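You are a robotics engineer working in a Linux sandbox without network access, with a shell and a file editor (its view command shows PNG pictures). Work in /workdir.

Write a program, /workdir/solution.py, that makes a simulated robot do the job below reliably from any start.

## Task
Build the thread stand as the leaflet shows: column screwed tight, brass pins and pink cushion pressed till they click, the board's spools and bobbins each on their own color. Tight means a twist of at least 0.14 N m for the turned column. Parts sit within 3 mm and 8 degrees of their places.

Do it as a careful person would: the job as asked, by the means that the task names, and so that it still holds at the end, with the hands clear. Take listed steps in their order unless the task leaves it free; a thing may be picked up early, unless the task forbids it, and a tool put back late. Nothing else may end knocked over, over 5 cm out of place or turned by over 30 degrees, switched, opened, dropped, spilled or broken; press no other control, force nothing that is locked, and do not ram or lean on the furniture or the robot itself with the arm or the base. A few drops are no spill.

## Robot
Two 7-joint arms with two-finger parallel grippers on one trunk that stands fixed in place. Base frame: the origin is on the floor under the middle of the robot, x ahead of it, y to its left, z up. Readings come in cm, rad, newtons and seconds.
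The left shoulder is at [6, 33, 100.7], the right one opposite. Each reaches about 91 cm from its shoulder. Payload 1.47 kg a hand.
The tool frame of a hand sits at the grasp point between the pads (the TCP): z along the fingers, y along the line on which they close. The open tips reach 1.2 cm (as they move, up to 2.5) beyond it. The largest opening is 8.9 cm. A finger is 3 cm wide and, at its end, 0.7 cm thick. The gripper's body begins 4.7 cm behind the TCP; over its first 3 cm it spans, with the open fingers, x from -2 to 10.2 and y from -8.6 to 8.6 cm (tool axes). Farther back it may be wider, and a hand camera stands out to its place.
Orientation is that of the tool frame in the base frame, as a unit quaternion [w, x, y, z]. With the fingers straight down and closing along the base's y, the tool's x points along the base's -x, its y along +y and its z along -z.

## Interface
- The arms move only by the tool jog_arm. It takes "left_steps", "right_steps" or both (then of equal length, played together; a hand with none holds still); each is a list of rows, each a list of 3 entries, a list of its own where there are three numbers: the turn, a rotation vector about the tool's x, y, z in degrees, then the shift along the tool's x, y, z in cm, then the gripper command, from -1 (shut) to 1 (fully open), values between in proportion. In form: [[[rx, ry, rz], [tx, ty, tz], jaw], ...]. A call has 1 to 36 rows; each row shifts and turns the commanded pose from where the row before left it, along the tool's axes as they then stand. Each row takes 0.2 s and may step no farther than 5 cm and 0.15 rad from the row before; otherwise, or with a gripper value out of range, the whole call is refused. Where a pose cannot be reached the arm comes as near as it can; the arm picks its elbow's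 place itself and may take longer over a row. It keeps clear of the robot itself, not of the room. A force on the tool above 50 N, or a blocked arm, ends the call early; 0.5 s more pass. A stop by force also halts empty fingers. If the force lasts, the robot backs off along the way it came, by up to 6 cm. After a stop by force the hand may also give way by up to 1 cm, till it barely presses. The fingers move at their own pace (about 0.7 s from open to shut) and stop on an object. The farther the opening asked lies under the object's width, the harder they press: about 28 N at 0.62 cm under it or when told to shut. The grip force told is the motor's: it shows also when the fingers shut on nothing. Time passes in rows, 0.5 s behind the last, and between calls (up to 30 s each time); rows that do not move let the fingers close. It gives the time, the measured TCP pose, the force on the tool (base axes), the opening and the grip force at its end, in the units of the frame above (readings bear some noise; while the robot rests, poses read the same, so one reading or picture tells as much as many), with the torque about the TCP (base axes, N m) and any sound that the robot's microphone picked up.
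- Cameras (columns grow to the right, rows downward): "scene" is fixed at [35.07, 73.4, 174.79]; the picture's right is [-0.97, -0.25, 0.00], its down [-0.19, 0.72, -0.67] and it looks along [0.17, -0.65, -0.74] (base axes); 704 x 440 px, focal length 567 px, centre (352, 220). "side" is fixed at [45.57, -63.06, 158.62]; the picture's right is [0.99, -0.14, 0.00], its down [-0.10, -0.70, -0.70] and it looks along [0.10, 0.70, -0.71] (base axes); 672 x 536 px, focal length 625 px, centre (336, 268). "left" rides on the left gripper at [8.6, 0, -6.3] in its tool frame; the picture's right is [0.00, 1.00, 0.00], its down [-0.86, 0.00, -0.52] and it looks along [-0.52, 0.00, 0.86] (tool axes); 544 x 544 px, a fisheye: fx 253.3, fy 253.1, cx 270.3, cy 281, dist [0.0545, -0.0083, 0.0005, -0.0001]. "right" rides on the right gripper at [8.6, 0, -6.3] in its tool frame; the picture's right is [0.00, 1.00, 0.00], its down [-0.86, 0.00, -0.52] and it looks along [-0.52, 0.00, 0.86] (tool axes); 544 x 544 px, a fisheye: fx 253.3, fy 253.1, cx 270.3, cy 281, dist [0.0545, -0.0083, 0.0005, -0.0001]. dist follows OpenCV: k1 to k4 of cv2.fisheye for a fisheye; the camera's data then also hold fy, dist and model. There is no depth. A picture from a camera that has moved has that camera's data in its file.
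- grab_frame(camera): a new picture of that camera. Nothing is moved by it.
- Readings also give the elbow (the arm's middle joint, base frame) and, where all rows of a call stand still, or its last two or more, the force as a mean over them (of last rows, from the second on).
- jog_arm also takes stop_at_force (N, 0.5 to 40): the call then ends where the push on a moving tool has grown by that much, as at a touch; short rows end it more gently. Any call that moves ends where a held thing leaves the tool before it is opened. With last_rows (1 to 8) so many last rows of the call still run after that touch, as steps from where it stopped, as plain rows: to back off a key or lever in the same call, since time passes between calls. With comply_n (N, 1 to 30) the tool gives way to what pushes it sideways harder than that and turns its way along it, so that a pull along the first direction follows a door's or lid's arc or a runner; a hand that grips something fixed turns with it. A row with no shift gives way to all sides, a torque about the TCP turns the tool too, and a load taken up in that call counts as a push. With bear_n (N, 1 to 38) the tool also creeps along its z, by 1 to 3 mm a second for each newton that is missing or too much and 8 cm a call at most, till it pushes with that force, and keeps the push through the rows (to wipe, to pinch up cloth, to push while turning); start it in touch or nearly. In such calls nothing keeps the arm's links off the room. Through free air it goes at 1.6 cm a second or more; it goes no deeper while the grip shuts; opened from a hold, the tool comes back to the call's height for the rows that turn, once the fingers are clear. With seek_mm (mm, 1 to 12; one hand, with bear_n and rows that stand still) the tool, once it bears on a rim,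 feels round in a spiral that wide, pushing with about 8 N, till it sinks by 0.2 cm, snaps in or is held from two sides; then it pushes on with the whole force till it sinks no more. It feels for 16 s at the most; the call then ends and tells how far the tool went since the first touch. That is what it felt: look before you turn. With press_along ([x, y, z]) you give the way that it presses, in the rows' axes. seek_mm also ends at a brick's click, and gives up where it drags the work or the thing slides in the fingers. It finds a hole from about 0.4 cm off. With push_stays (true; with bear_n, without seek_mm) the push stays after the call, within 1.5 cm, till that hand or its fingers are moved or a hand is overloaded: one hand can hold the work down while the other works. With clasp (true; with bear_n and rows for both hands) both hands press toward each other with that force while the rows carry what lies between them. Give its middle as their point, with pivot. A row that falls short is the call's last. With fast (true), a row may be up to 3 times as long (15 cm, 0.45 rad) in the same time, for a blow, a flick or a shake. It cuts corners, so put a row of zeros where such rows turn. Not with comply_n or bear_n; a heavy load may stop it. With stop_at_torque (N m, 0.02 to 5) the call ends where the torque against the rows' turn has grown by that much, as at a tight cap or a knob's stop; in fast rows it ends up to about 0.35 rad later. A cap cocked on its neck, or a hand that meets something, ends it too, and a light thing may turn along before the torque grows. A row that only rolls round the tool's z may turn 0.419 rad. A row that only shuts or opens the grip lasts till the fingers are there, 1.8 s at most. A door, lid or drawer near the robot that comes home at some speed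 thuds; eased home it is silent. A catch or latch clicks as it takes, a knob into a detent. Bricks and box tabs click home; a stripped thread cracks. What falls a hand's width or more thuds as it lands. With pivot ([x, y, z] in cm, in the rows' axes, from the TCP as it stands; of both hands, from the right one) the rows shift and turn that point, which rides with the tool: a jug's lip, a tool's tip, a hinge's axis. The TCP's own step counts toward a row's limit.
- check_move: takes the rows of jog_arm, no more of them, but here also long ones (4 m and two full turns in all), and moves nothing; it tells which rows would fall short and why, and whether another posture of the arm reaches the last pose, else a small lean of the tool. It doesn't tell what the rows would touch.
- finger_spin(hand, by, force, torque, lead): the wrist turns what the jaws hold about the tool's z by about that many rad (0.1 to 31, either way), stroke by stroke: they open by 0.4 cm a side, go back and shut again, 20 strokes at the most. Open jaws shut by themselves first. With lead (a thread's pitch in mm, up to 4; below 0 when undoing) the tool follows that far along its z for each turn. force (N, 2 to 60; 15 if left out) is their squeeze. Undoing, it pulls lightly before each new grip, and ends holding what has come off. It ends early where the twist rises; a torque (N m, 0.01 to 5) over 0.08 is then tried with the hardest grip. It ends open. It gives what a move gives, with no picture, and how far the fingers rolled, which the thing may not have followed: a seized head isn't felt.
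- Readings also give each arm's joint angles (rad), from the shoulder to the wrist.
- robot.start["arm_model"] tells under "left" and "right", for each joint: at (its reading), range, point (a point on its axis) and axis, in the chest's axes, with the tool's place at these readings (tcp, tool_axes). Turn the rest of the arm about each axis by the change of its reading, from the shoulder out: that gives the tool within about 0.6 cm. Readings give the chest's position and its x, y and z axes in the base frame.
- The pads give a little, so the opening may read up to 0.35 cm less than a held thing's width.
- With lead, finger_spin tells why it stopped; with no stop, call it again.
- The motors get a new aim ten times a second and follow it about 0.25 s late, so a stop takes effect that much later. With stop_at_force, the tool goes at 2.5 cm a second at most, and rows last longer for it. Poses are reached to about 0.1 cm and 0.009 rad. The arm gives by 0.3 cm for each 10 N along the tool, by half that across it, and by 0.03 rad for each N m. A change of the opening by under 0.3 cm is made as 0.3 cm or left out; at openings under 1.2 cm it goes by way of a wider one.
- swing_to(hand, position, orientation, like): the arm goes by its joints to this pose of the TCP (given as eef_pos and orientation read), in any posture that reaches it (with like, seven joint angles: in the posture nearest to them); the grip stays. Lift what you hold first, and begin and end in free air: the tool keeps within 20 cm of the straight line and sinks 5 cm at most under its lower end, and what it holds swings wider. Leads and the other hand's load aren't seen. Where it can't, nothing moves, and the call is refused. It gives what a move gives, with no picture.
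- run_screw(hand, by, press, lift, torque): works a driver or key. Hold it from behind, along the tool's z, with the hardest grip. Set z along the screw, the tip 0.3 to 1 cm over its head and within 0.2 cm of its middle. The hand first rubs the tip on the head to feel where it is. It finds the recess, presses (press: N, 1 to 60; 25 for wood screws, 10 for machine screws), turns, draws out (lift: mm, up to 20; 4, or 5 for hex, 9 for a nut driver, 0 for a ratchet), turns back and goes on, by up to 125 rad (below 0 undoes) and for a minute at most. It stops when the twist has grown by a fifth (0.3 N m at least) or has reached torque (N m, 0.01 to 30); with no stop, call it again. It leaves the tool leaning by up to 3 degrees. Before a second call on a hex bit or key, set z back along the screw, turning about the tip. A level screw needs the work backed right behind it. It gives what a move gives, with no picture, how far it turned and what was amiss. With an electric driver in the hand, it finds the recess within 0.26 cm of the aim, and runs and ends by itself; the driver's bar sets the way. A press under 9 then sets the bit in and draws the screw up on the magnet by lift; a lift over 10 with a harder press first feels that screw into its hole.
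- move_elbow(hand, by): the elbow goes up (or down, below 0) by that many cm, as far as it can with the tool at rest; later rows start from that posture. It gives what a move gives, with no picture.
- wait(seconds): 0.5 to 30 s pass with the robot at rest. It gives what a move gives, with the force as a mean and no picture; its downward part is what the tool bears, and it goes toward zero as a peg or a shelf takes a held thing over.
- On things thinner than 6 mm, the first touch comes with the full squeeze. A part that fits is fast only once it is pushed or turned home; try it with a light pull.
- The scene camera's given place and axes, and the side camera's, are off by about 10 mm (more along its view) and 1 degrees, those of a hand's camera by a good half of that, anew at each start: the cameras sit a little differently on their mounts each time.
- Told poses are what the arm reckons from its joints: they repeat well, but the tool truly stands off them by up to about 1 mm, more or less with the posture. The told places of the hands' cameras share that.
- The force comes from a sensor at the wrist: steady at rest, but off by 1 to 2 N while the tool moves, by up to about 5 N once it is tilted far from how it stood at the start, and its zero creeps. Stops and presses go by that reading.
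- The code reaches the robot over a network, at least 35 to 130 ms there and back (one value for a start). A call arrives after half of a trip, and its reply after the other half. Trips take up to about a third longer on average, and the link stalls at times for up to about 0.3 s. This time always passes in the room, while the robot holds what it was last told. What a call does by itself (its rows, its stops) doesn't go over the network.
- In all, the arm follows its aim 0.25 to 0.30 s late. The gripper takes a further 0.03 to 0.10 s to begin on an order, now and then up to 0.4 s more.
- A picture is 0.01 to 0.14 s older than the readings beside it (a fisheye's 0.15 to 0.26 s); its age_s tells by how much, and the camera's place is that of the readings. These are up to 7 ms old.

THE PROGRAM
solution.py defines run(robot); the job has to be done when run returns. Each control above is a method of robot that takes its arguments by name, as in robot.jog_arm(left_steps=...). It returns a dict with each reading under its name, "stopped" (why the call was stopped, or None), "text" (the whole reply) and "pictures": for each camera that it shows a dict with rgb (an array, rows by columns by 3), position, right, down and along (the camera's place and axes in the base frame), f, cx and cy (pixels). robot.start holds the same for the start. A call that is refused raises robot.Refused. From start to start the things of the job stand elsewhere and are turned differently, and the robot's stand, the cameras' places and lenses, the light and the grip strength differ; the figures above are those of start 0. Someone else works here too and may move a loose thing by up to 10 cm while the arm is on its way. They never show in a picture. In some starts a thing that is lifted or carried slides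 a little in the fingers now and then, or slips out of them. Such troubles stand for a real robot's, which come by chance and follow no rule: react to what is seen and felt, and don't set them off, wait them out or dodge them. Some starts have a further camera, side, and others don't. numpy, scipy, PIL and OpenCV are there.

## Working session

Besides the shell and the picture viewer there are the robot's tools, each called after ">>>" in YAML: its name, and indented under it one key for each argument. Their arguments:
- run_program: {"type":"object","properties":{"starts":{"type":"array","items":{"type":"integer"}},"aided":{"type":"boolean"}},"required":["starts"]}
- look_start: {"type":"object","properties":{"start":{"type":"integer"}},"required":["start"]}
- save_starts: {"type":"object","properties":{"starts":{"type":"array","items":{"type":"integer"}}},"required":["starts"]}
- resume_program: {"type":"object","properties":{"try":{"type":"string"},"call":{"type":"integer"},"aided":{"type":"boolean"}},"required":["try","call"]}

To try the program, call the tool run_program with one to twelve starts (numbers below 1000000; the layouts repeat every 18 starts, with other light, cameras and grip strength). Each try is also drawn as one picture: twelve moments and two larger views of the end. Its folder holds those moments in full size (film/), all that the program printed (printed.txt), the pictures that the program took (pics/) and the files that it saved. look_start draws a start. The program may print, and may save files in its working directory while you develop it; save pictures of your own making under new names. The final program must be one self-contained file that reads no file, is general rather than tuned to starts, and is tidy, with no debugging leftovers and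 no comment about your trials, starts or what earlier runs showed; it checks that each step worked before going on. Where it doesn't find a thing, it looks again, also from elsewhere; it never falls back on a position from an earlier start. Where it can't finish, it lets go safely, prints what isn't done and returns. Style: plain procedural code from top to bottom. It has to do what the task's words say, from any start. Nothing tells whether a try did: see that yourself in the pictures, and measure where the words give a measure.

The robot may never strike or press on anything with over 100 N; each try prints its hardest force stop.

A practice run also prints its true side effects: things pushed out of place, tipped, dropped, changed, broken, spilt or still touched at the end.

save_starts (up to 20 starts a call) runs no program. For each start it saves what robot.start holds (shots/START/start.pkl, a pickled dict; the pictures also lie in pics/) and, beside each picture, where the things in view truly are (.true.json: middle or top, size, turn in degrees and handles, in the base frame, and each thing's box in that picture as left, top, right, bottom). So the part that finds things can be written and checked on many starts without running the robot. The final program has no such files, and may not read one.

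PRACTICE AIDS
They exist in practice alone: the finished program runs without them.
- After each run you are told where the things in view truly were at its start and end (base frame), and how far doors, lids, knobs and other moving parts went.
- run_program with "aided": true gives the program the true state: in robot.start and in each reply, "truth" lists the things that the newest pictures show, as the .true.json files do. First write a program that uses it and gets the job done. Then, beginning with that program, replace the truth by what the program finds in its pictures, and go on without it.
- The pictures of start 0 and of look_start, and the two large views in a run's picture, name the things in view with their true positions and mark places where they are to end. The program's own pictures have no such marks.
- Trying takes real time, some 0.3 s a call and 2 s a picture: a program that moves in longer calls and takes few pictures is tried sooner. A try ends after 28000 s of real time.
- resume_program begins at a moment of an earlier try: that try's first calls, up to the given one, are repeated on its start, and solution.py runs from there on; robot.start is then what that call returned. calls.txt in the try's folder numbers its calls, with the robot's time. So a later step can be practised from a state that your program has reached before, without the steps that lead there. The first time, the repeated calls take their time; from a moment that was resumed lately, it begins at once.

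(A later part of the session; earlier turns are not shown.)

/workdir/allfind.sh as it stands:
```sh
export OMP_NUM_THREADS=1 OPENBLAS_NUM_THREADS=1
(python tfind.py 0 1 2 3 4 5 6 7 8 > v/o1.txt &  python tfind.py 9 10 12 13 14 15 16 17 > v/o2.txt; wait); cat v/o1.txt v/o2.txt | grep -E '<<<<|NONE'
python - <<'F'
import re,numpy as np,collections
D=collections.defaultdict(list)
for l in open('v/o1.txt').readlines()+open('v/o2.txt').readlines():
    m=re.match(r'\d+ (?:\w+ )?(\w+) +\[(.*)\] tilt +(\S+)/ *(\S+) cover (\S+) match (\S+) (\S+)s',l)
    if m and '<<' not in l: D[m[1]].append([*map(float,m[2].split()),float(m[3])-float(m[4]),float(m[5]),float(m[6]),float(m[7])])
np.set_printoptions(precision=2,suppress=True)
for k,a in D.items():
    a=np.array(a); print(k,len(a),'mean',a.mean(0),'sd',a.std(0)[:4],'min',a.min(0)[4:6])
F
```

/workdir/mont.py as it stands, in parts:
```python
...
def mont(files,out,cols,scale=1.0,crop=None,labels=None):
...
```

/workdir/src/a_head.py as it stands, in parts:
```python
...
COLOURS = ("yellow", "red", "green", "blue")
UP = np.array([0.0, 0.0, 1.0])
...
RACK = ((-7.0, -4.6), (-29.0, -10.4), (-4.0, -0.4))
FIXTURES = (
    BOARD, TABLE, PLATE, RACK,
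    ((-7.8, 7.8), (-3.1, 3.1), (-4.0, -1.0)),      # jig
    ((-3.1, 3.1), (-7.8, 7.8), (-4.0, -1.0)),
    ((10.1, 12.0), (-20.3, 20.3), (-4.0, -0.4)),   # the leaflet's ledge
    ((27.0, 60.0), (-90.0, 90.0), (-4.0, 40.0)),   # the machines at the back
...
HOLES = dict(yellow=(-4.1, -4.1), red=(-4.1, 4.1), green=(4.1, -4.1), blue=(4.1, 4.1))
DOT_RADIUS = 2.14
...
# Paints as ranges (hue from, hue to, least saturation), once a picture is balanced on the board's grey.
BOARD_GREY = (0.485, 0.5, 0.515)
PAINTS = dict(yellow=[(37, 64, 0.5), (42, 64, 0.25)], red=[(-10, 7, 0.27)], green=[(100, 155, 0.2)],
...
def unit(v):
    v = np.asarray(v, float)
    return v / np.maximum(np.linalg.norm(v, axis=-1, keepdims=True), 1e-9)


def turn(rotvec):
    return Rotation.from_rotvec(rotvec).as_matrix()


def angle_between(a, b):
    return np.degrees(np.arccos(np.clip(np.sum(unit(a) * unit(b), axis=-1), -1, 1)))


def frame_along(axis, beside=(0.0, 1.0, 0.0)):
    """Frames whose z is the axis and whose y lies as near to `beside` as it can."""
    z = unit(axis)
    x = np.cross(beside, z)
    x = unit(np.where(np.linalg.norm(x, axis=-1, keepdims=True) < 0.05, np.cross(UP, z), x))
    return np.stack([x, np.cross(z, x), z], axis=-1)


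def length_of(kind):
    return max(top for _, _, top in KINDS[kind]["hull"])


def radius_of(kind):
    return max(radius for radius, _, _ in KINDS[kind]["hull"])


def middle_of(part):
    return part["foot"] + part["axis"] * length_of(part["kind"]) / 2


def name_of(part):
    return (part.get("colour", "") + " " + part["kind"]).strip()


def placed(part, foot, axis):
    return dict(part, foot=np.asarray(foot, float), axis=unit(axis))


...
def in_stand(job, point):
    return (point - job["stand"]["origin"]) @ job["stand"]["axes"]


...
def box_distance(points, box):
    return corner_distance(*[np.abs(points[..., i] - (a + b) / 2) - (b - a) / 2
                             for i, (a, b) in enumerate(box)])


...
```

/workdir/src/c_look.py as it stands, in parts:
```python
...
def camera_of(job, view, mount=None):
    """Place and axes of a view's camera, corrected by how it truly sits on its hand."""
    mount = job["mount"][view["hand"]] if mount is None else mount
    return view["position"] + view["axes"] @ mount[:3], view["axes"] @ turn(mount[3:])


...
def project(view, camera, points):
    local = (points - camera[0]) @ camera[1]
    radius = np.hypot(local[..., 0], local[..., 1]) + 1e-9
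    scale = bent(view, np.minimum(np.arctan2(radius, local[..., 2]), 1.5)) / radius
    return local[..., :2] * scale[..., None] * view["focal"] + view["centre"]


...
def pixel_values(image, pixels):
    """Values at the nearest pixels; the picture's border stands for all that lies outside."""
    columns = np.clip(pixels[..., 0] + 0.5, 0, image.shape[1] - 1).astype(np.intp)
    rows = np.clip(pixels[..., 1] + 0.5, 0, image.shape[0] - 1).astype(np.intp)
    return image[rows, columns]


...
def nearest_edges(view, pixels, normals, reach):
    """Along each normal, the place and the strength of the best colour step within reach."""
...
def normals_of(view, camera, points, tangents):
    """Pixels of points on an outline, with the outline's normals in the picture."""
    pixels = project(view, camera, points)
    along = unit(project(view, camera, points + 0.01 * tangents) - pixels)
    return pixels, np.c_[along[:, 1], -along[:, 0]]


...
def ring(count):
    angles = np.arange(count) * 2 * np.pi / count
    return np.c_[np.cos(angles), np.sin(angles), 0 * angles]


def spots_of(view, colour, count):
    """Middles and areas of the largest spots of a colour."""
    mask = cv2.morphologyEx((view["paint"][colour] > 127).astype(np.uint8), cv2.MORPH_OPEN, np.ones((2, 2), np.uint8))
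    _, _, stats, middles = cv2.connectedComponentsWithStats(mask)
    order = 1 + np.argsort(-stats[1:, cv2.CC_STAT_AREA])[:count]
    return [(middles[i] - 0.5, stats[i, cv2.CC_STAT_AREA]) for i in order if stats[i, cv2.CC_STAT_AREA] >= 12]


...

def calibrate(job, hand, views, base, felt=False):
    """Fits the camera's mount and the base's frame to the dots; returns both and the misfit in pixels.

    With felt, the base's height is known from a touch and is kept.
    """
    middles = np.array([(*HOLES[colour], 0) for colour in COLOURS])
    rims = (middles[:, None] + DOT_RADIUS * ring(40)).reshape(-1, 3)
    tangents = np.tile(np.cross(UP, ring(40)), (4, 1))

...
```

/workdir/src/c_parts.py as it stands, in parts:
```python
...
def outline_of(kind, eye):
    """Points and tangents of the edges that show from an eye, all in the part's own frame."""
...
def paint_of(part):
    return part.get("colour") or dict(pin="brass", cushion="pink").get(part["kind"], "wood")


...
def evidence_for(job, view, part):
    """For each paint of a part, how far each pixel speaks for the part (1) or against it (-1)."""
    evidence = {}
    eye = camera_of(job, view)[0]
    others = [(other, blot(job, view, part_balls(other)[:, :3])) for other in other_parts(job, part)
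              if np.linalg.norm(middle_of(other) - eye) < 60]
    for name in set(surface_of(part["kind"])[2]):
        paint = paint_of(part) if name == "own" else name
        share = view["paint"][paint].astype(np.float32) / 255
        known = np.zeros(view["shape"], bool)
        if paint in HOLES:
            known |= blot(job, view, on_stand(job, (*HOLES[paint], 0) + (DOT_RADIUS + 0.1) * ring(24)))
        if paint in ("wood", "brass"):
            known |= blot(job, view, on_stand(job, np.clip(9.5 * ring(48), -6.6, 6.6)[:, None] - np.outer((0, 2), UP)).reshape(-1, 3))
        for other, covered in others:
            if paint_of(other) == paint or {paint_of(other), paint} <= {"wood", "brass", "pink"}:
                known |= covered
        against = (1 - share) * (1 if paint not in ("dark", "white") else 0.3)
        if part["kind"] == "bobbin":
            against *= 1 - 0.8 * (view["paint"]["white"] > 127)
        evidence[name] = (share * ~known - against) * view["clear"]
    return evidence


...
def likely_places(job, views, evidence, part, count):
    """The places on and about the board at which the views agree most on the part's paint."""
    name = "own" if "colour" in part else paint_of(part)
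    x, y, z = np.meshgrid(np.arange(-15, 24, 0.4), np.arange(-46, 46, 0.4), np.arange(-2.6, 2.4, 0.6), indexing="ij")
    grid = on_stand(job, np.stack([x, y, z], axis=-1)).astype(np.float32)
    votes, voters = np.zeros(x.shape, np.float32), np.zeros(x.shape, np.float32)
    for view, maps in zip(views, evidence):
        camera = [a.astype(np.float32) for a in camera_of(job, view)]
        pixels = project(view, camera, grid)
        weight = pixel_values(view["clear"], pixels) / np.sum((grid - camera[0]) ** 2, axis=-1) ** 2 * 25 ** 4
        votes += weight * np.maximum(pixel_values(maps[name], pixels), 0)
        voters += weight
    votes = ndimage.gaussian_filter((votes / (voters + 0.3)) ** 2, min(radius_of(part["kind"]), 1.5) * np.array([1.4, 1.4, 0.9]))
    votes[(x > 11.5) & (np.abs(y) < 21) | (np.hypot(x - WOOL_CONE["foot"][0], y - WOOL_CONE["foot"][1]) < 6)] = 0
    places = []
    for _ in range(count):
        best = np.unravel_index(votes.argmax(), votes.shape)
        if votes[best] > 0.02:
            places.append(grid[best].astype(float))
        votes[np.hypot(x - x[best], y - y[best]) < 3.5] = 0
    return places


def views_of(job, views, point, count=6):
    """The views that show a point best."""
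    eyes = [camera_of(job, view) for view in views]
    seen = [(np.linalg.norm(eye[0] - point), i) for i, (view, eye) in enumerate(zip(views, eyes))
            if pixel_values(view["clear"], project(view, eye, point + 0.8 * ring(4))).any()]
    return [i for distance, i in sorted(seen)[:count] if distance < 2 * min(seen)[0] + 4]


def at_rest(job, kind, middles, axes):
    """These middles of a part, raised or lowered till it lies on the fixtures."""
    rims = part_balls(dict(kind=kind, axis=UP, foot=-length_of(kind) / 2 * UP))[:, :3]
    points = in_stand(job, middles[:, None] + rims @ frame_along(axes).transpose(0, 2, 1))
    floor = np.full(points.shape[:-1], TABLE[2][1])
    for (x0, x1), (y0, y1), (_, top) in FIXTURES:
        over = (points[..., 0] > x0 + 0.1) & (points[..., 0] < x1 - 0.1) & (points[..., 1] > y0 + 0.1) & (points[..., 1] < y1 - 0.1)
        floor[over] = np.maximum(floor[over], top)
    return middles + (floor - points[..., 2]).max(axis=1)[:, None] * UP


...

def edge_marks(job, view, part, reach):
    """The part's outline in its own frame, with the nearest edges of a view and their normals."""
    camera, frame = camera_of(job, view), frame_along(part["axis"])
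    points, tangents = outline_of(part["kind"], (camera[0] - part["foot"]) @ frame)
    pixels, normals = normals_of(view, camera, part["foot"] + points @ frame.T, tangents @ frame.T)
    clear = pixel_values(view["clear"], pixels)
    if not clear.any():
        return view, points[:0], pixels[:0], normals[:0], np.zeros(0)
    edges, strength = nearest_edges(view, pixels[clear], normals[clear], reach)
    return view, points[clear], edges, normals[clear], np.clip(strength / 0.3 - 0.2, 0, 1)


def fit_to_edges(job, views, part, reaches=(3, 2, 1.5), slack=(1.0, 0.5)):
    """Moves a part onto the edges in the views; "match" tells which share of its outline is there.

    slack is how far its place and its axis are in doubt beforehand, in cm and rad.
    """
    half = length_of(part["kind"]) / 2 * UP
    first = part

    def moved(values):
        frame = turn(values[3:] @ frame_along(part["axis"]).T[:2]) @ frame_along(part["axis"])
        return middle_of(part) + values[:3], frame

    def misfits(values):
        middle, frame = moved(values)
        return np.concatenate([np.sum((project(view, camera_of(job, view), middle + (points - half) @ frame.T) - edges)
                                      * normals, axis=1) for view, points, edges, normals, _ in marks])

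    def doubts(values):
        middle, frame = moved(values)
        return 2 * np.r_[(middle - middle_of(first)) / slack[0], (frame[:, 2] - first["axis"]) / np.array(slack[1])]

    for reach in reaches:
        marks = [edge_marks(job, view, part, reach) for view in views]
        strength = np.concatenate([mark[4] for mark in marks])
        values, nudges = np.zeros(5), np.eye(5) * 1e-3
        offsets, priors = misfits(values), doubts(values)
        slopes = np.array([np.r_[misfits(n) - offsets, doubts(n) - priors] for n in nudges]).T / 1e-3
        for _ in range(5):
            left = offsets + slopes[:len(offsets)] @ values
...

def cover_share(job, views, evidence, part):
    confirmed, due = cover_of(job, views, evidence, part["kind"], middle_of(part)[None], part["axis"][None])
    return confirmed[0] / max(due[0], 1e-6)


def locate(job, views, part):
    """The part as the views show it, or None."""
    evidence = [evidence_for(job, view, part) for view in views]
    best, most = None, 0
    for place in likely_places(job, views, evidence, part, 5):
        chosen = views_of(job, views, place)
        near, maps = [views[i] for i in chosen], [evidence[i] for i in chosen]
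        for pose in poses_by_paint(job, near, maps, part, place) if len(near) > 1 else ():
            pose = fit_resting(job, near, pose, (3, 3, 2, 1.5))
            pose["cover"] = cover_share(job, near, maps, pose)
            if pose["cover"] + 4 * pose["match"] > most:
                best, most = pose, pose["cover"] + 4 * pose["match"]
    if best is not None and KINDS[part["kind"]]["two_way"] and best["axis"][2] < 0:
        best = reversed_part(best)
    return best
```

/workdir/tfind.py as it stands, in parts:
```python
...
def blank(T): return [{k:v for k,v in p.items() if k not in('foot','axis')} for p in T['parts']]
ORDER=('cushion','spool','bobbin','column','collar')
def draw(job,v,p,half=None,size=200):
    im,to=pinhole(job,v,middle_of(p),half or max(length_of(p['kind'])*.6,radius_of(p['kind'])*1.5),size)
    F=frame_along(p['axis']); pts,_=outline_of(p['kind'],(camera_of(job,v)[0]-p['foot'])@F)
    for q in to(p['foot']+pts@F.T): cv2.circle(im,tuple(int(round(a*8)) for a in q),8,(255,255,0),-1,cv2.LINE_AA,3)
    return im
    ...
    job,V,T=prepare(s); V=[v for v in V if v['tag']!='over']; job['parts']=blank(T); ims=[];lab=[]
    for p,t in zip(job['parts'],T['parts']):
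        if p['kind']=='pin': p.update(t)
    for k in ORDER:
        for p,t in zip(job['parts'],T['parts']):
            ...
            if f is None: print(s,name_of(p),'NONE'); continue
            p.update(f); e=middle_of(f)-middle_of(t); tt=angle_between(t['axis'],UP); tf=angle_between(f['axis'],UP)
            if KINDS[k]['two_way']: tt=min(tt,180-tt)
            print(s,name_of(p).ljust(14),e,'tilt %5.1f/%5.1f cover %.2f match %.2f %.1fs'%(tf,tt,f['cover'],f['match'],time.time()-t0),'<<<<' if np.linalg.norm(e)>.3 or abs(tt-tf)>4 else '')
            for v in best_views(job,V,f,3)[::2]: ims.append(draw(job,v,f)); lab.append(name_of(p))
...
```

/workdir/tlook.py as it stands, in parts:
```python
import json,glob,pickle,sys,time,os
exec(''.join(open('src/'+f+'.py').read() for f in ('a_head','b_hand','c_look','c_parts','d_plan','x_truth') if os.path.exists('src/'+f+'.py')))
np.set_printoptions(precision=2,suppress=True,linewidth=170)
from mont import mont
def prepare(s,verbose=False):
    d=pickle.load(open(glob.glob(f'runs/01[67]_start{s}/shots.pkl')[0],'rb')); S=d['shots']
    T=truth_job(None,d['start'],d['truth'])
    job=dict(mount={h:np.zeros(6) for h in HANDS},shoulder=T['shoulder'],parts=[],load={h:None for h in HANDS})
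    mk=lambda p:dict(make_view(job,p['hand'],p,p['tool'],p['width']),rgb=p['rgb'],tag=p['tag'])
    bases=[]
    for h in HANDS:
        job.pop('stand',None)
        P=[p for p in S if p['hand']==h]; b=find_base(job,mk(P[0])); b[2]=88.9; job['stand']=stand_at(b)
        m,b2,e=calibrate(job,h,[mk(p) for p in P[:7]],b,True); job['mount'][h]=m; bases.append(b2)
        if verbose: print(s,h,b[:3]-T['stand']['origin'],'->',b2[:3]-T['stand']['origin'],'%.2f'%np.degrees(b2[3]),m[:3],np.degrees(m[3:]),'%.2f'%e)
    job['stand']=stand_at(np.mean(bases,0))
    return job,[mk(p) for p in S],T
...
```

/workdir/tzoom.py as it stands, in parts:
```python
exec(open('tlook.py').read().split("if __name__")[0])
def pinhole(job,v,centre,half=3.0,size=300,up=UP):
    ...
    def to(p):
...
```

View /workdir/v/a.png

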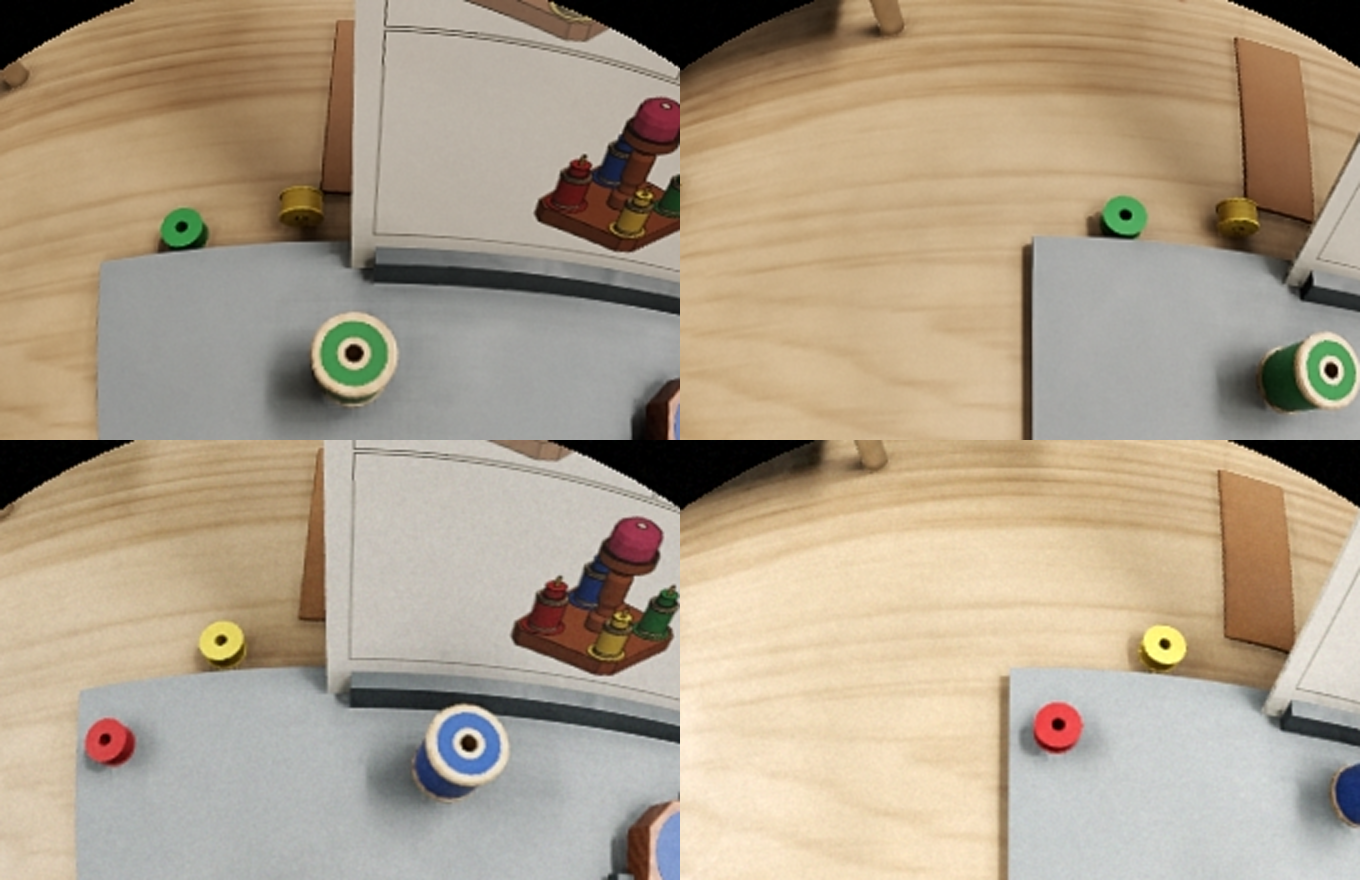

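```bash
cd /workdir; python - <<'E'
s=open('src/c_parts.py').read()
# pins in the rack
s=s.replace('''    for (x0, x1), (y0, y1), (_, top) in FIXTURES:
        over = (points[..., 0] > x0 + 0.1) & (points[..., 0] < x1 - 0.1) & (points[..., 1] > y0 + 0.1) & (points[..., 1] < y1 - 0.1)
        floor[over] = np.maximum(floor[over], top)''','''    for box in FIXTURES:
        over = np.all([(points[..., i] > box[i][0] + 0.1) & (points[..., i] < box[i][1] - 0.1) for i in (0, 1)], axis=0)
        if kind == "pin" and box is RACK:
            over &= np.abs(axes[:, 2:]) < 0.95
        floor[over] = np.maximum(floor[over], box[2][1])''')
s=s.replace('''{paint_of(other), paint} <= {"wood", "brass", "pink"}''','''{paint_of(other), paint} in ({"wood", "brass"}, {"wood", "pink"}, {"yellow", "brass"})''')
s=s.replace('''    votes = ndimage.gaussian_filter((votes / (voters + 0.3)) ** 2, min(radius_of(part["kind"]), 1.5) * np.array([1.4, 1.4, 0.9]))
''','''    blur = (0.4, 0.4, 2.0) if part["kind"] == "pin" else min(radius_of(part["kind"]), 1.5) * np.array([1.4, 1.4, 0.9])
    votes = ndimage.gaussian_filter((votes / (voters + 0.3)) ** 2, blur)
''')
a=s.index("def edge_marks"); b=s.index("def cover_share")
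s=s[:a]+'''def edge_marks(job, view, part, reach):
    """The part's outline in its own frame, with the nearest edges of a view, their normals and weights.

    Near a camera the normals are shortened, so that a misfit of 1 stays about a millimetre.
    """
    camera, frame = camera_of(job, view), frame_along(part["axis"])
    points, tangents = outline_of(part["kind"], (camera[0] - part["foot"]) @ frame)
    pixels, normals = normals_of(view, camera, part["foot"] + points @ frame.T, tangents @ frame.T)
    clear = pixel_values(view["clear"], pixels)
    if not clear.any():
        return view, points[:0], pixels[:0], normals[:0], np.zeros(0)
    scale = max(1, 0.085 * view["focal"][0] / np.linalg.norm(camera[0] - middle_of(part)))
    edges, strength = nearest_edges(view, pixels[clear], normals[clear], reach * scale)
    return view, points[clear], edges, normals[clear] / scale, np.clip(strength / 0.3 - 0.2, 0, 1)


def fit_to_edges(job, views, part, reaches, slack=(1.0, 0.5), axes=np.eye(3)):
    """Moves a part onto the edges in the views; "match" tells which share of its outline is there.

    slack is how far its place (cm) and its axis (rad) are in doubt beforehand, along the given axes.
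    """
    half = length_of(part["kind"]) / 2 * UP
    first = part

    def moved(values):
        frame = turn(values[3:] @ frame_along(part["axis"]).T[:2]) @ frame_along(part["axis"])
        return middle_of(part) + values[:3], frame

    def misfits(values):
        middle, frame = moved(values)
        seen = [np.sum((project(view, camera_of(job, view), middle + (points - half) @ frame.T) - edges) * normals, axis=1)
                for view, points, edges, normals, _ in marks]
        return np.concatenate(seen + [2 * (middle - middle_of(first)) @ axes / slack[0],
                                      2 * (frame[:, 2] - first["axis"]) @ axes / slack[1]])

    for reach in reaches:
        marks = [edge_marks(job, view, part, reach) for view in views]
        strength = np.concatenate([mark[4] for mark in marks])
        values = np.zeros(5)
        offsets = misfits(values)
        slopes = np.array([misfits(nudge) - offsets for nudge in np.eye(5) * 1e-3]).T / 1e-3
        for _ in range(5):
            left = (offsets + slopes @ values)[:-6]
            weights = np.sqrt(np.r_[strength / (1 + (left / (0.3 * reach)) ** 2), np.ones(6)])
            values = np.linalg.lstsq(slopes * weights[:, None], -offsets * weights, rcond=None)[0]
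        middle, frame = moved(values)
        part = placed(part, middle - frame @ half, frame[:, 2])
    return dict(part, match=np.sum(strength * np.exp(-(left / 0.8) ** 2)) / max(len(left), 20))


def fit_resting(job, views, part, reaches):
    """Fits a part to the edges; it is taken to stand or lie level unless a tilt fits clearly better."""
    kind = part["kind"]
    free = fit_to_edges(job, views, part, reaches)
    standing = abs(free["axis"][2]) > 0.7
    level = UP * np.sign(free["axis"][2]) if standing else unit(free["axis"] * (1, 1, 0))
    if kind == "column" and not standing:
        level = unit(level - 0.025 * UP)
    middle = at_rest(job, kind, middle_of(free)[None], level[None])[0]
    if angle_between(level, free["axis"]) > min(18 / radius_of(kind), 20) or abs(middle[2] - middle_of(free)[2]) > 0.5:
        return free
    pose = placed(free, middle - level * length_of(kind) / 2, level)
    pose = fit_to_edges(job, views, pose, (2, 1.5), ((1, 1, 0.01), 0.001 if standing else (0.5, 0.5, 0.001)))
    return pose if pose["match"] > free["match"] - 0.1 else free


'''+s[b:]
s=s.replace("for place in likely_places(job, views, evidence, part, 5):","for place in likely_places(job, views, evidence, part, 5):")
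open('src/c_parts.py','w').write(s)

s=open('src/c_look.py').read()
a=s.index("def calibrate")
s=s[:a]+'''def fit_to_dots(job, hand, views, base, free):
    """Fits the camera's mount (6 values) and the base's frame (4 values) to the dots, as far as they are free.

    Returns both and the misfit in pixels.
    """
    middles = np.array([(*HOLES[colour], 0) for colour in COLOURS])
    rims = (middles[:, None] + DOT_RADIUS * ring(40)).reshape(-1, 3)
    tangents = np.tile(np.cross(UP, ring(40)), (4, 1))
    values = np.r_[job["mount"][hand], base]

    def in_room(points):
        return values[6:9] + points @ turn(values[9] * UP).T

    def misfits(chosen):
        values[free] = chosen
        found = [np.sum((project(view, camera_of(job, view, values[:6]), in_room(points)) - pixels) * normals, axis=1)
                 for view, points, pixels, normals in marks]
        return np.concatenate(found + [values[:3] * 0.5, values[3:6] * 30])

    marks = []
    for view, (colour, middle) in itertools.product(views, zip(COLOURS, middles)):
        outline = project(view, camera_of(job, view), in_room(middle + DOT_RADIUS * ring(12)))
        area = cv2.contourArea(outline.astype(np.float32))
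        for pixel, size in spots_of(view, colour, 4):
            if np.linalg.norm(pixel - outline.mean(axis=0)) < 0.7 * np.sqrt(area) and 0.7 < size / area < 1.3:
                marks.append((view, np.array([middle, middle]), np.array([pixel, pixel]), np.eye(2)))
    if len(marks) < len(free):
        return values[:6], values[6:], np.inf
    values[free] = least_squares(misfits, values[free], loss="soft_l1").x
    for reach in (5, 3, 2):
        marks = []
        for view in views:
            pixels, normals = normals_of(view, camera_of(job, view, values[:6]), in_room(rims), tangents @ turn(values[9] * UP).T)
            edges, strength = nearest_edges(view, pixels, normals, reach)
            marks.append((view, *(a[strength > 0.08] for a in (rims, edges, normals))))
        values[free] = least_squares(misfits, values[free], loss="cauchy", f_scale=0.6).x
    return values[:6], values[6:], np.median(np.abs(misfits(values[free])))
'''
open('src/c_look.py','w').write(s)
s=open('tlook.py').read()
s=s.replace("calibrate(job,h,[mk(p) for p in P[:7]],b,True)","fit_to_dots(job,h,[mk(p) for p in P[:7]],b,[0,1,2,3,4,5,6,7,9])")
open('tlook.py','w').write(s)
s=open('tfind.py').read()
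s=s.replace("""    for p,t in zip(job['parts'],T['parts']):
        if p['kind']=='pin': p.update(t)
""","").replace("'collar')","'collar','pin')").replace("p.update(f); e=","p.update(f)\n            if k=='pin': t=min([q for q in T['parts'] if q['kind']==k],key=lambda q:np.linalg.norm(q['foot']-f['foot']))\n            e=")
open('tfind.py','w').write(s)
E
bash allfind.sh
```

```text
0 pin            [19.06 -0.35 -1.46] tilt  41.8/  0.0 cover 0.41 match 0.17 0.8s <<<<
0 pin NONE
0 pin NONE
0 pin NONE
1 pin            [19.91  0.09 -1.94] tilt  49.0/  0.0 cover 0.38 match 0.16 0.9s <<<<
2 pin            [18.95 -0.32 -1.57] tilt  39.8/  0.0 cover 0.39 match 0.17 0.8s <<<<
2 pin            [20.43 21.77 -2.05] tilt  46.4/  0.0 cover 0.22 match 0.14 0.7s <<<<
2 pin            [ -8.8  -20.91  -2.92] tilt  52.0/  0.0 cover 0.36 match 0.34 0.7s <<<<
2 pin            [19.61  0.23 -1.64] tilt  37.7/  0.0 cover 0.28 match 0.14 0.7s <<<<
3 pin            [-11.72 -17.92  -3.36] tilt  66.8/  0.0 cover 0.78 match 0.22 0.8s <<<<
3 pin            [-11.8  -18.43  -2.01] tilt  60.6/  0.0 cover 0.81 match 0.12 0.8s <<<<
4 cushion        [ 0.03 -0.07  0.13] tilt   9.9/ 14.0 cover 0.73 match 0.51 1.5s <<<<
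4 green bobbin   [ 0.01 -0.11  0.4 ] tilt   4.1/  0.0 cover 0.79 match 0.45 1.4s <<<<
4 yellow bobbin  [-0.1   0.02 -0.01] tilt  11.8/  0.0 cover 0.78 match 0.50 1.1s <<<<
4 pin            [20.73 -0.35 -2.74] tilt  62.1/  0.0 cover 0.27 match 0.23 0.8s <<<<
4 pin            [19.01 -0.39 -1.68] tilt  37.5/  0.0 cover 0.14 match 0.18 0.7s <<<<
4 pin NONE
5 pin            [19.44  0.07 -1.77] tilt  39.1/  0.0 cover 0.55 match 0.18 0.8s <<<<
5 pin            [18.71 -0.49 -1.7 ] tilt  40.0/  0.0 cover 0.16 match 0.20 0.8s <<<<
5 pin            [ -9.68 -17.49  -0.9 ] tilt   0.0/  0.0 cover 0.61 match 0.11 0.8s <<<<
6 pin            [ -9.6  -19.21  -0.9 ] tilt   0.0/  0.0 cover 0.75 match 0.12 0.9s <<<<
6 pin            [19.58 -0.   -1.74] tilt  40.4/  0.0 cover 0.47 match 0.19 0.8s <<<<
7 pin            [19.32 -0.49 -1.54] tilt  41.4/  0.0 cover 0.46 match 0.18 0.9s <<<<
7 pin            [20.1  21.87 -1.33] tilt  34.4/  0.0 cover 0.25 match 0.19 0.9s <<<<
8 pin            [20.24 21.92 -2.04] tilt  46.6/  0.0 cover 0.29 match 0.18 0.8s <<<<
8 pin            [18.93  4.16 -1.69] tilt  42.4/  0.0 cover 0.23 match 0.15 0.7s <<<<
8 pin NONE
9 pin            [20.92 -0.38 -2.87] tilt  62.8/  0.0 cover 0.27 match 0.22 0.8s <<<<
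9 pin            [19.07 -0.69 -1.59] tilt  37.6/  0.0 cover 0.07 match 0.19 0.7s <<<<
9 pin            [19.77 21.8  -1.31] tilt  26.3/  0.0 cover 0.09 match 0.16 0.8s <<<<
9 pin            [ -9.73 -20.54  -3.37] tilt  73.3/  0.0 cover 0.56 match 0.00 0.7s <<<<
10 pin            [19.52 -0.22 -1.84] tilt  38.8/  0.0 cover 0.49 match 0.17 0.8s <<<<
10 pin            [-10.66 -15.44  -2.68] tilt  57.4/  0.0 cover 0.50 match 0.22 0.8s <<<<
10 pin            [-10.45 -16.66  -2.08] tilt  50.9/  0.0 cover 0.75 match 0.05 0.8s <<<<
10 pin            [18.82  1.04 -1.24] tilt  32.5/  0.0 cover 0.05 match 0.14 0.8s <<<<
12 pin            [19.4  -0.64 -1.76] tilt  42.1/  0.0 cover 0.41 match 0.17 0.7s <<<<
12 pin            [20.58 22.   -2.06] tilt  48.7/  0.0 cover 0.25 match 0.13 0.8s <<<<
12 pin            [ -9.9  -19.28  -1.32] tilt  36.0/  0.0 cover 0.83 match 0.04 0.8s <<<<
12 pin            [19.72  0.03 -1.62] tilt  38.0/  0.0 cover 0.32 match 0.13 0.7s <<<<
13 pin            [19.29  0.05 -1.6 ] tilt  37.6/  0.0 cover 0.49 match 0.17 0.7s <<<<
13 pin            [-10.54 -17.78  -2.5 ] tilt  43.4/  0.0 cover 0.48 match 0.12 0.7s <<<<
13 pin            [ -9.45 -17.89  -1.95] tilt  43.1/  0.0 cover 0.55 match 0.24 0.7s <<<<
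13 pin            [19.26 -0.89 -2.17] tilt  43.8/  0.0 cover 0.04 match 0.24 0.7s <<<<
14 pin            [20.43  4.02 -2.85] tilt  54.1/  0.0 cover 0.19 match 0.22 0.8s <<<<
14 pin            [-11.59 -17.99  -3.03] tilt  57.1/  0.0 cover 0.34 match 0.12 0.8s <<<<
14 pin            [20.35  0.26 -1.75] tilt  44.7/  0.0 cover 0.02 match 0.12 0.7s <<<<
14 pin            [ -9.31 -17.97  -1.25] tilt  25.4/  0.0 cover 0.73 match 0.16 0.7s <<<<
15 pin            [19.29  0.47 -1.59] tilt  37.5/  0.0 cover 0.31 match 0.17 0.8s <<<<
15 pin            [18.64 -0.42 -1.61] tilt  37.1/  0.0 cover 0.19 match 0.17 0.8s <<<<
15 pin            [19.45 21.73 -1.2 ] tilt  25.6/  0.0 cover 0.07 match 0.15 0.8s <<<<
16 pin            [18.9   0.46 -1.67] tilt  37.3/  0.0 cover 0.46 match 0.18 0.8s <<<<
16 pin NONE
16 pin NONE
16 pin NONE
17 pin            [19.13  0.14 -1.5 ] tilt  38.9/  0.0 cover 0.44 match 0.16 0.8s <<<<
17 pin            [-11.19 -17.4   -2.4 ] tilt  53.1/  0.0 cover 0.71 match 0.08 0.8s <<<<
cushion 16 mean [-0.01  0.01  0.06 -0.16  0.88  0.62  1.73] sd [0.05 0.04 0.02 0.44] min [0.78 0.48]
spool 68 mean [-0.    0.02  0.02 -0.03  0.81  0.49  1.02] sd [0.06 0.05 0.04 0.26] min [0.54 0.33]
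bobbin 66 mean [-0.01  0.02  0.    0.    0.79  0.55  1.07] sd [0.05 0.05 0.04 0.53] min [0.39 0.37]
column 17 mean [-0.    0.01 -0.01  0.34  0.89  0.53  1.9 ] sd [0.07 0.05 0.02 0.2 ] min [0.8  0.35]
collar 17 mean [-0.    0.02 -0.    0.08  0.71  0.5   2.18] sd [0.04 0.04 0.03 0.63] min [0.01 0.41]
pin 15 mean [ 0.01  0.03  0.    0.   -0.    0.37  0.85] sd [0.04 0.03 0.   0.  ] min [-0.07  0.33]
```

```bash
cd /workdir; python - <<'E'
s=open('src/c_parts.py').read()
s=s.replace('''def edge_marks(''','''def in_sight(job, eye, points):
    """Which points no fixture hides from an eye."""
    eye, points = in_stand(job, eye), in_stand(job, points) + 0.1 * UP
    boxes = np.array(FIXTURES)
    crossings = (boxes - eye[:, None]) / (points - eye + 1e-9)[:, None, :, None]
    enter, leave = crossings.min(axis=3).max(axis=2), crossings.max(axis=3).min(axis=2)
    return ~((enter < leave) & (enter > 0) & (enter < 1)).any(axis=1)


def edge_marks(''')
s=s.replace('''    clear = pixel_values(view["clear"], pixels)
    if not clear.any():''','''    clear = pixel_values(view["clear"], pixels) & in_sight(job, camera[0], part["foot"] + points @ frame.T)
    if not clear.any():''')
s=s.replace('''(1 if paint not in ("dark", "white") else 0.3)''','''(0.3 if paint in ("dark", "white", "brass") else 1)''')
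s=s.replace('''    places = []
    for _ in range(count):''','''    if part["kind"] == "pin":
        votes[box_distance(np.stack([x, y, 0 * z - 1], axis=-1), RACK) < 0] *= 6
    places = []
    for _ in range(count):''')
s=s.replace('''            if pose["cover"] + 4 * pose["match"] > most:
                best, most = pose, pose["cover"] + 4 * pose["match"]''','''            if pose["match"] > LEAST_MATCH and pose["cover"] + 4 * pose["match"] > most:
                best, most = pose, pose["cover"] + 4 * pose["match"]''')
open('src/c_parts.py','w').write(s)
s=open('src/a_head.py').read()
s=s.replace("BOARD_GREY = ","LEAST_MATCH = 0.28\nBOARD_GREY = ")
open('src/a_head.py','w').write(s)
E
bash allfind.sh
```

```text
4 cushion        [ 0.03 -0.07  0.13] tilt   9.9/ 14.0 cover 0.73 match 0.51 1.7s <<<<
4 green bobbin   [ 0.01 -0.11  0.4 ] tilt   4.1/  0.0 cover 0.79 match 0.45 1.5s <<<<
4 yellow bobbin  [-0.09  0.02 -0.02] tilt  10.2/  0.0 cover 0.78 match 0.51 1.3s <<<<
6 pin            [ 0.01  0.05 -0.54] tilt   0.4/  0.0 cover 0.21 match 0.54 1.0s <<<<
cushion 16 mean [-0.01  0.01  0.06 -0.16  0.88  0.63  1.9 ] sd [0.05 0.04 0.02 0.42] min [0.78 0.48]
spool 68 mean [-0.    0.02  0.02 -0.03  0.81  0.49  1.12] sd [0.06 0.05 0.04 0.26] min [0.54 0.33]
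bobbin 66 mean [-0.01  0.02  0.    0.02  0.79  0.56  1.13] sd [0.05 0.05 0.05 0.45] min [0.39 0.37]
column 17 mean [-0.    0.01 -0.01  0.34  0.89  0.53  2.11] sd [0.07 0.05 0.02 0.19] min [0.8  0.35]
collar 17 mean [-0.    0.02 -0.    0.08  0.71  0.5   2.34] sd [0.04 0.04 0.03 0.63] min [0.01 0.41]
pin 67 mean [ 0.01  0.01 -0.    0.02  0.25  0.44  1.05] sd [0.05 0.05 0.04 0.16] min [0.09 0.34]
```

```bash
cd /workdir; cat > t.py <<'E'
exec(open('tfind.py').read().split("if __name__")[0])
job,V,T=prepare(4); V=[v for v in V if v['tag']!='over']; J=pickle.load(open('v/job4.pkl','rb')); ims=[];lab=[]
for nm in('green bobbin','yellow bobbin','cushion'):
    t=[p for p in T['parts'] if name_of(p)==nm][0]; f=[p for p in J['parts'] if name_of(p)==nm][0]
    print(nm,in_stand(job,middle_of(t)),f['axis'])
    for i in views_of(job,V,middle_of(f)): ims.append(draw(job,V[i],f,half=radius_of(f['kind'])*2.2,size=240)); lab.append(V[i]['hand']+V[i]['tag'])
mont(ims,'v/a.png',6,labels=lab)
E
python t.py
```

```text
green bobbin [-7.03  9.9  -1.4 ] [-0.02 -0.07  1.  ]
yellow bobbin [-10.78  -5.51  -2.3 ] [0.18 0.01 0.98]
cushion [ 14.49 -28.53  -0.4 ] [0.17 0.04 0.98]
```

View /workdir/v/a.png

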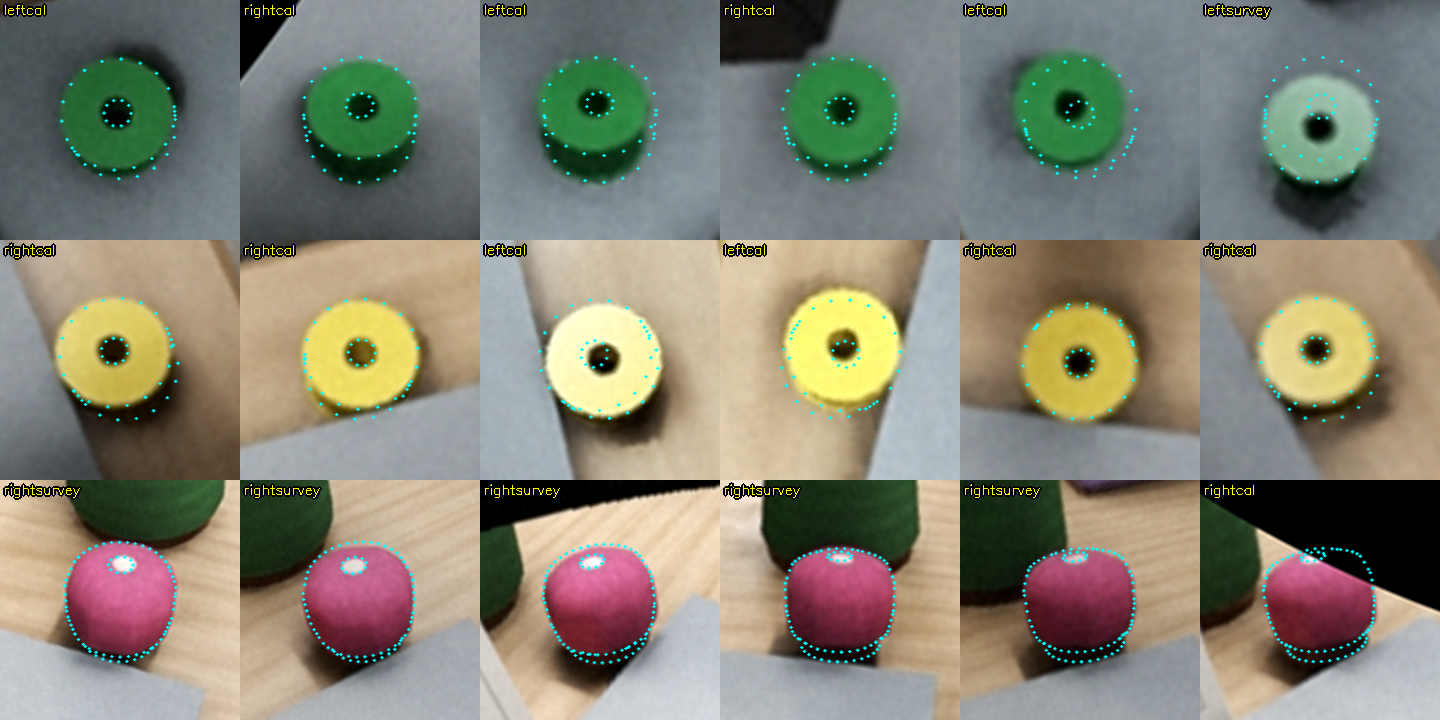

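```bash
cd /workdir; python - <<'E'
s=open('src/c_parts.py').read()
s=s.replace('''pose = fit_to_edges(job, views, pose, (2, 1.5), ((1, 1, 0.01)''','''pose = fit_to_edges(job, views, pose, (3, 2, 1.5), ((1, 1, 0.01)''')
s=s.replace('''    if angle_between(level, free["axis"]) > min(18 / radius_of(kind), 20) or abs(middle[2] - middle_of(free)[2]) > 0.5:
        return free''','''    if angle_between(level, free["axis"]) > min(15 / radius_of(kind), 20) or abs(middle[2] - middle_of(free)[2]) > 0.7:
        return free''')
open('src/c_parts.py','w').write(s)
E
cat > t.py <<'E'
exec(open('tfind.py').read().split("if __name__")[0])
job,V,T=prepare(4,True); V=[v for v in V if v['tag']!='over']
for nm in('green bobbin','yellow bobbin'):
    t=[p for p in T['parts'] if name_of(p)==nm][0]
    for i in views_of(job,V,middle_of(t),10):
        f=fit_to_edges(job,[V[i]],t,(3,2,1.5),((1,1,.01),.001)); print(nm,V[i]['hand'],V[i]['tag'],f['foot']-t['foot'],'%.2f'%f['match'],camera_of(job,V[i])[0]-t['foot'])
E
python t.py; python tfind.py 4 6 | grep '<<'
```

```text
4 left [0.22 0.2  0.  ] -> [-0.06  0.15  0.  ] -0.15 [ 0.25  0.01 -1.2 ] [-0.43 -0.19  0.05] 0.31
4 right [0.19 0.08 0.  ] -> [0.06 0.   0.  ] -0.20 [0.05 0.37 0.54] [0.32 0.13 0.15] 0.33
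green bobbin left cal [-0.1  -0.14  0.  ] 0.79 [ 3.47 -1.14 18.51]
green bobbin right cal [ 0.07  0.04 -0.  ] 0.83 [-1.48 -9.46 17.34]
green bobbin left cal [-0.05  0.16 -0.  ] 0.87 [ -2.76 -11.06  18.35]
green bobbin right cal [ 0.05  0.03 -0.  ] 0.80 [ 0.44 -7.54 21.53]
green bobbin left cal [-0.07  0.18 -0.  ] 0.81 [-2.17 -4.65 22.48]
green bobbin left survey [-0.09  0.07  0.  ] 0.60 [-4.26  6.85 22.09]
green bobbin right cal [ 0.15 -0.06 -0.  ] 0.69 [  3.08 -17.45  17.36]
green bobbin left survey [-0.01  0.11 -0.  ] 0.80 [ 9.24 -1.18 23.14]
green bobbin right cal [ 0.05 -0.01 -0.  ] 0.72 [ -2.32 -15.18  20.85]
green bobbin left survey [-0.1   0.14 -0.  ] 0.68 [ 9.2  10.92 23.11]
yellow bobbin right cal [0.05 0.02 0.  ] 0.66 [ 2.32  5.94 18.24]
yellow bobbin right cal [ 0.03 -0.    0.  ] 0.67 [ 6.88 -2.05 18.26]
yellow bobbin left cal [-0.12  0.17  0.  ] 0.70 [ 1.04  4.34 19.25]
yellow bobbin left cal [-0.07  0.2   0.  ] 0.66 [ 1.02 -4.12 20.42]
yellow bobbin right cal [0.03 0.04 0.  ] 0.60 [ 1.48  0.22 21.75]
yellow bobbin right cal [-0.    0.03  0.  ] 0.59 [ 4.24  7.86 22.43]
yellow bobbin right survey [ 0.03 -0.07  0.  ] 0.66 [ -0.58 -11.48  21.38]
yellow bobbin left cal [-0.14 -0.24  0.  ] 0.67 [ 7.27 14.26 19.41]
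yellow bobbin left cal [-0.05  0.15  0.  ] 0.59 [ 1.63 10.75 23.38]
yellow bobbin right survey [0.05 0.   0.  ] 0.67 [12.21 -3.57 22.5 ]
4 cushion        [ 0.03 -0.07  0.13] tilt   9.9/ 14.0 cover 0.73 match 0.51 1.7s <<<<
4 yellow bobbin  [-0.09  0.02 -0.02] tilt  10.2/  0.0 cover 0.78 match 0.51 1.3s <<<<
```

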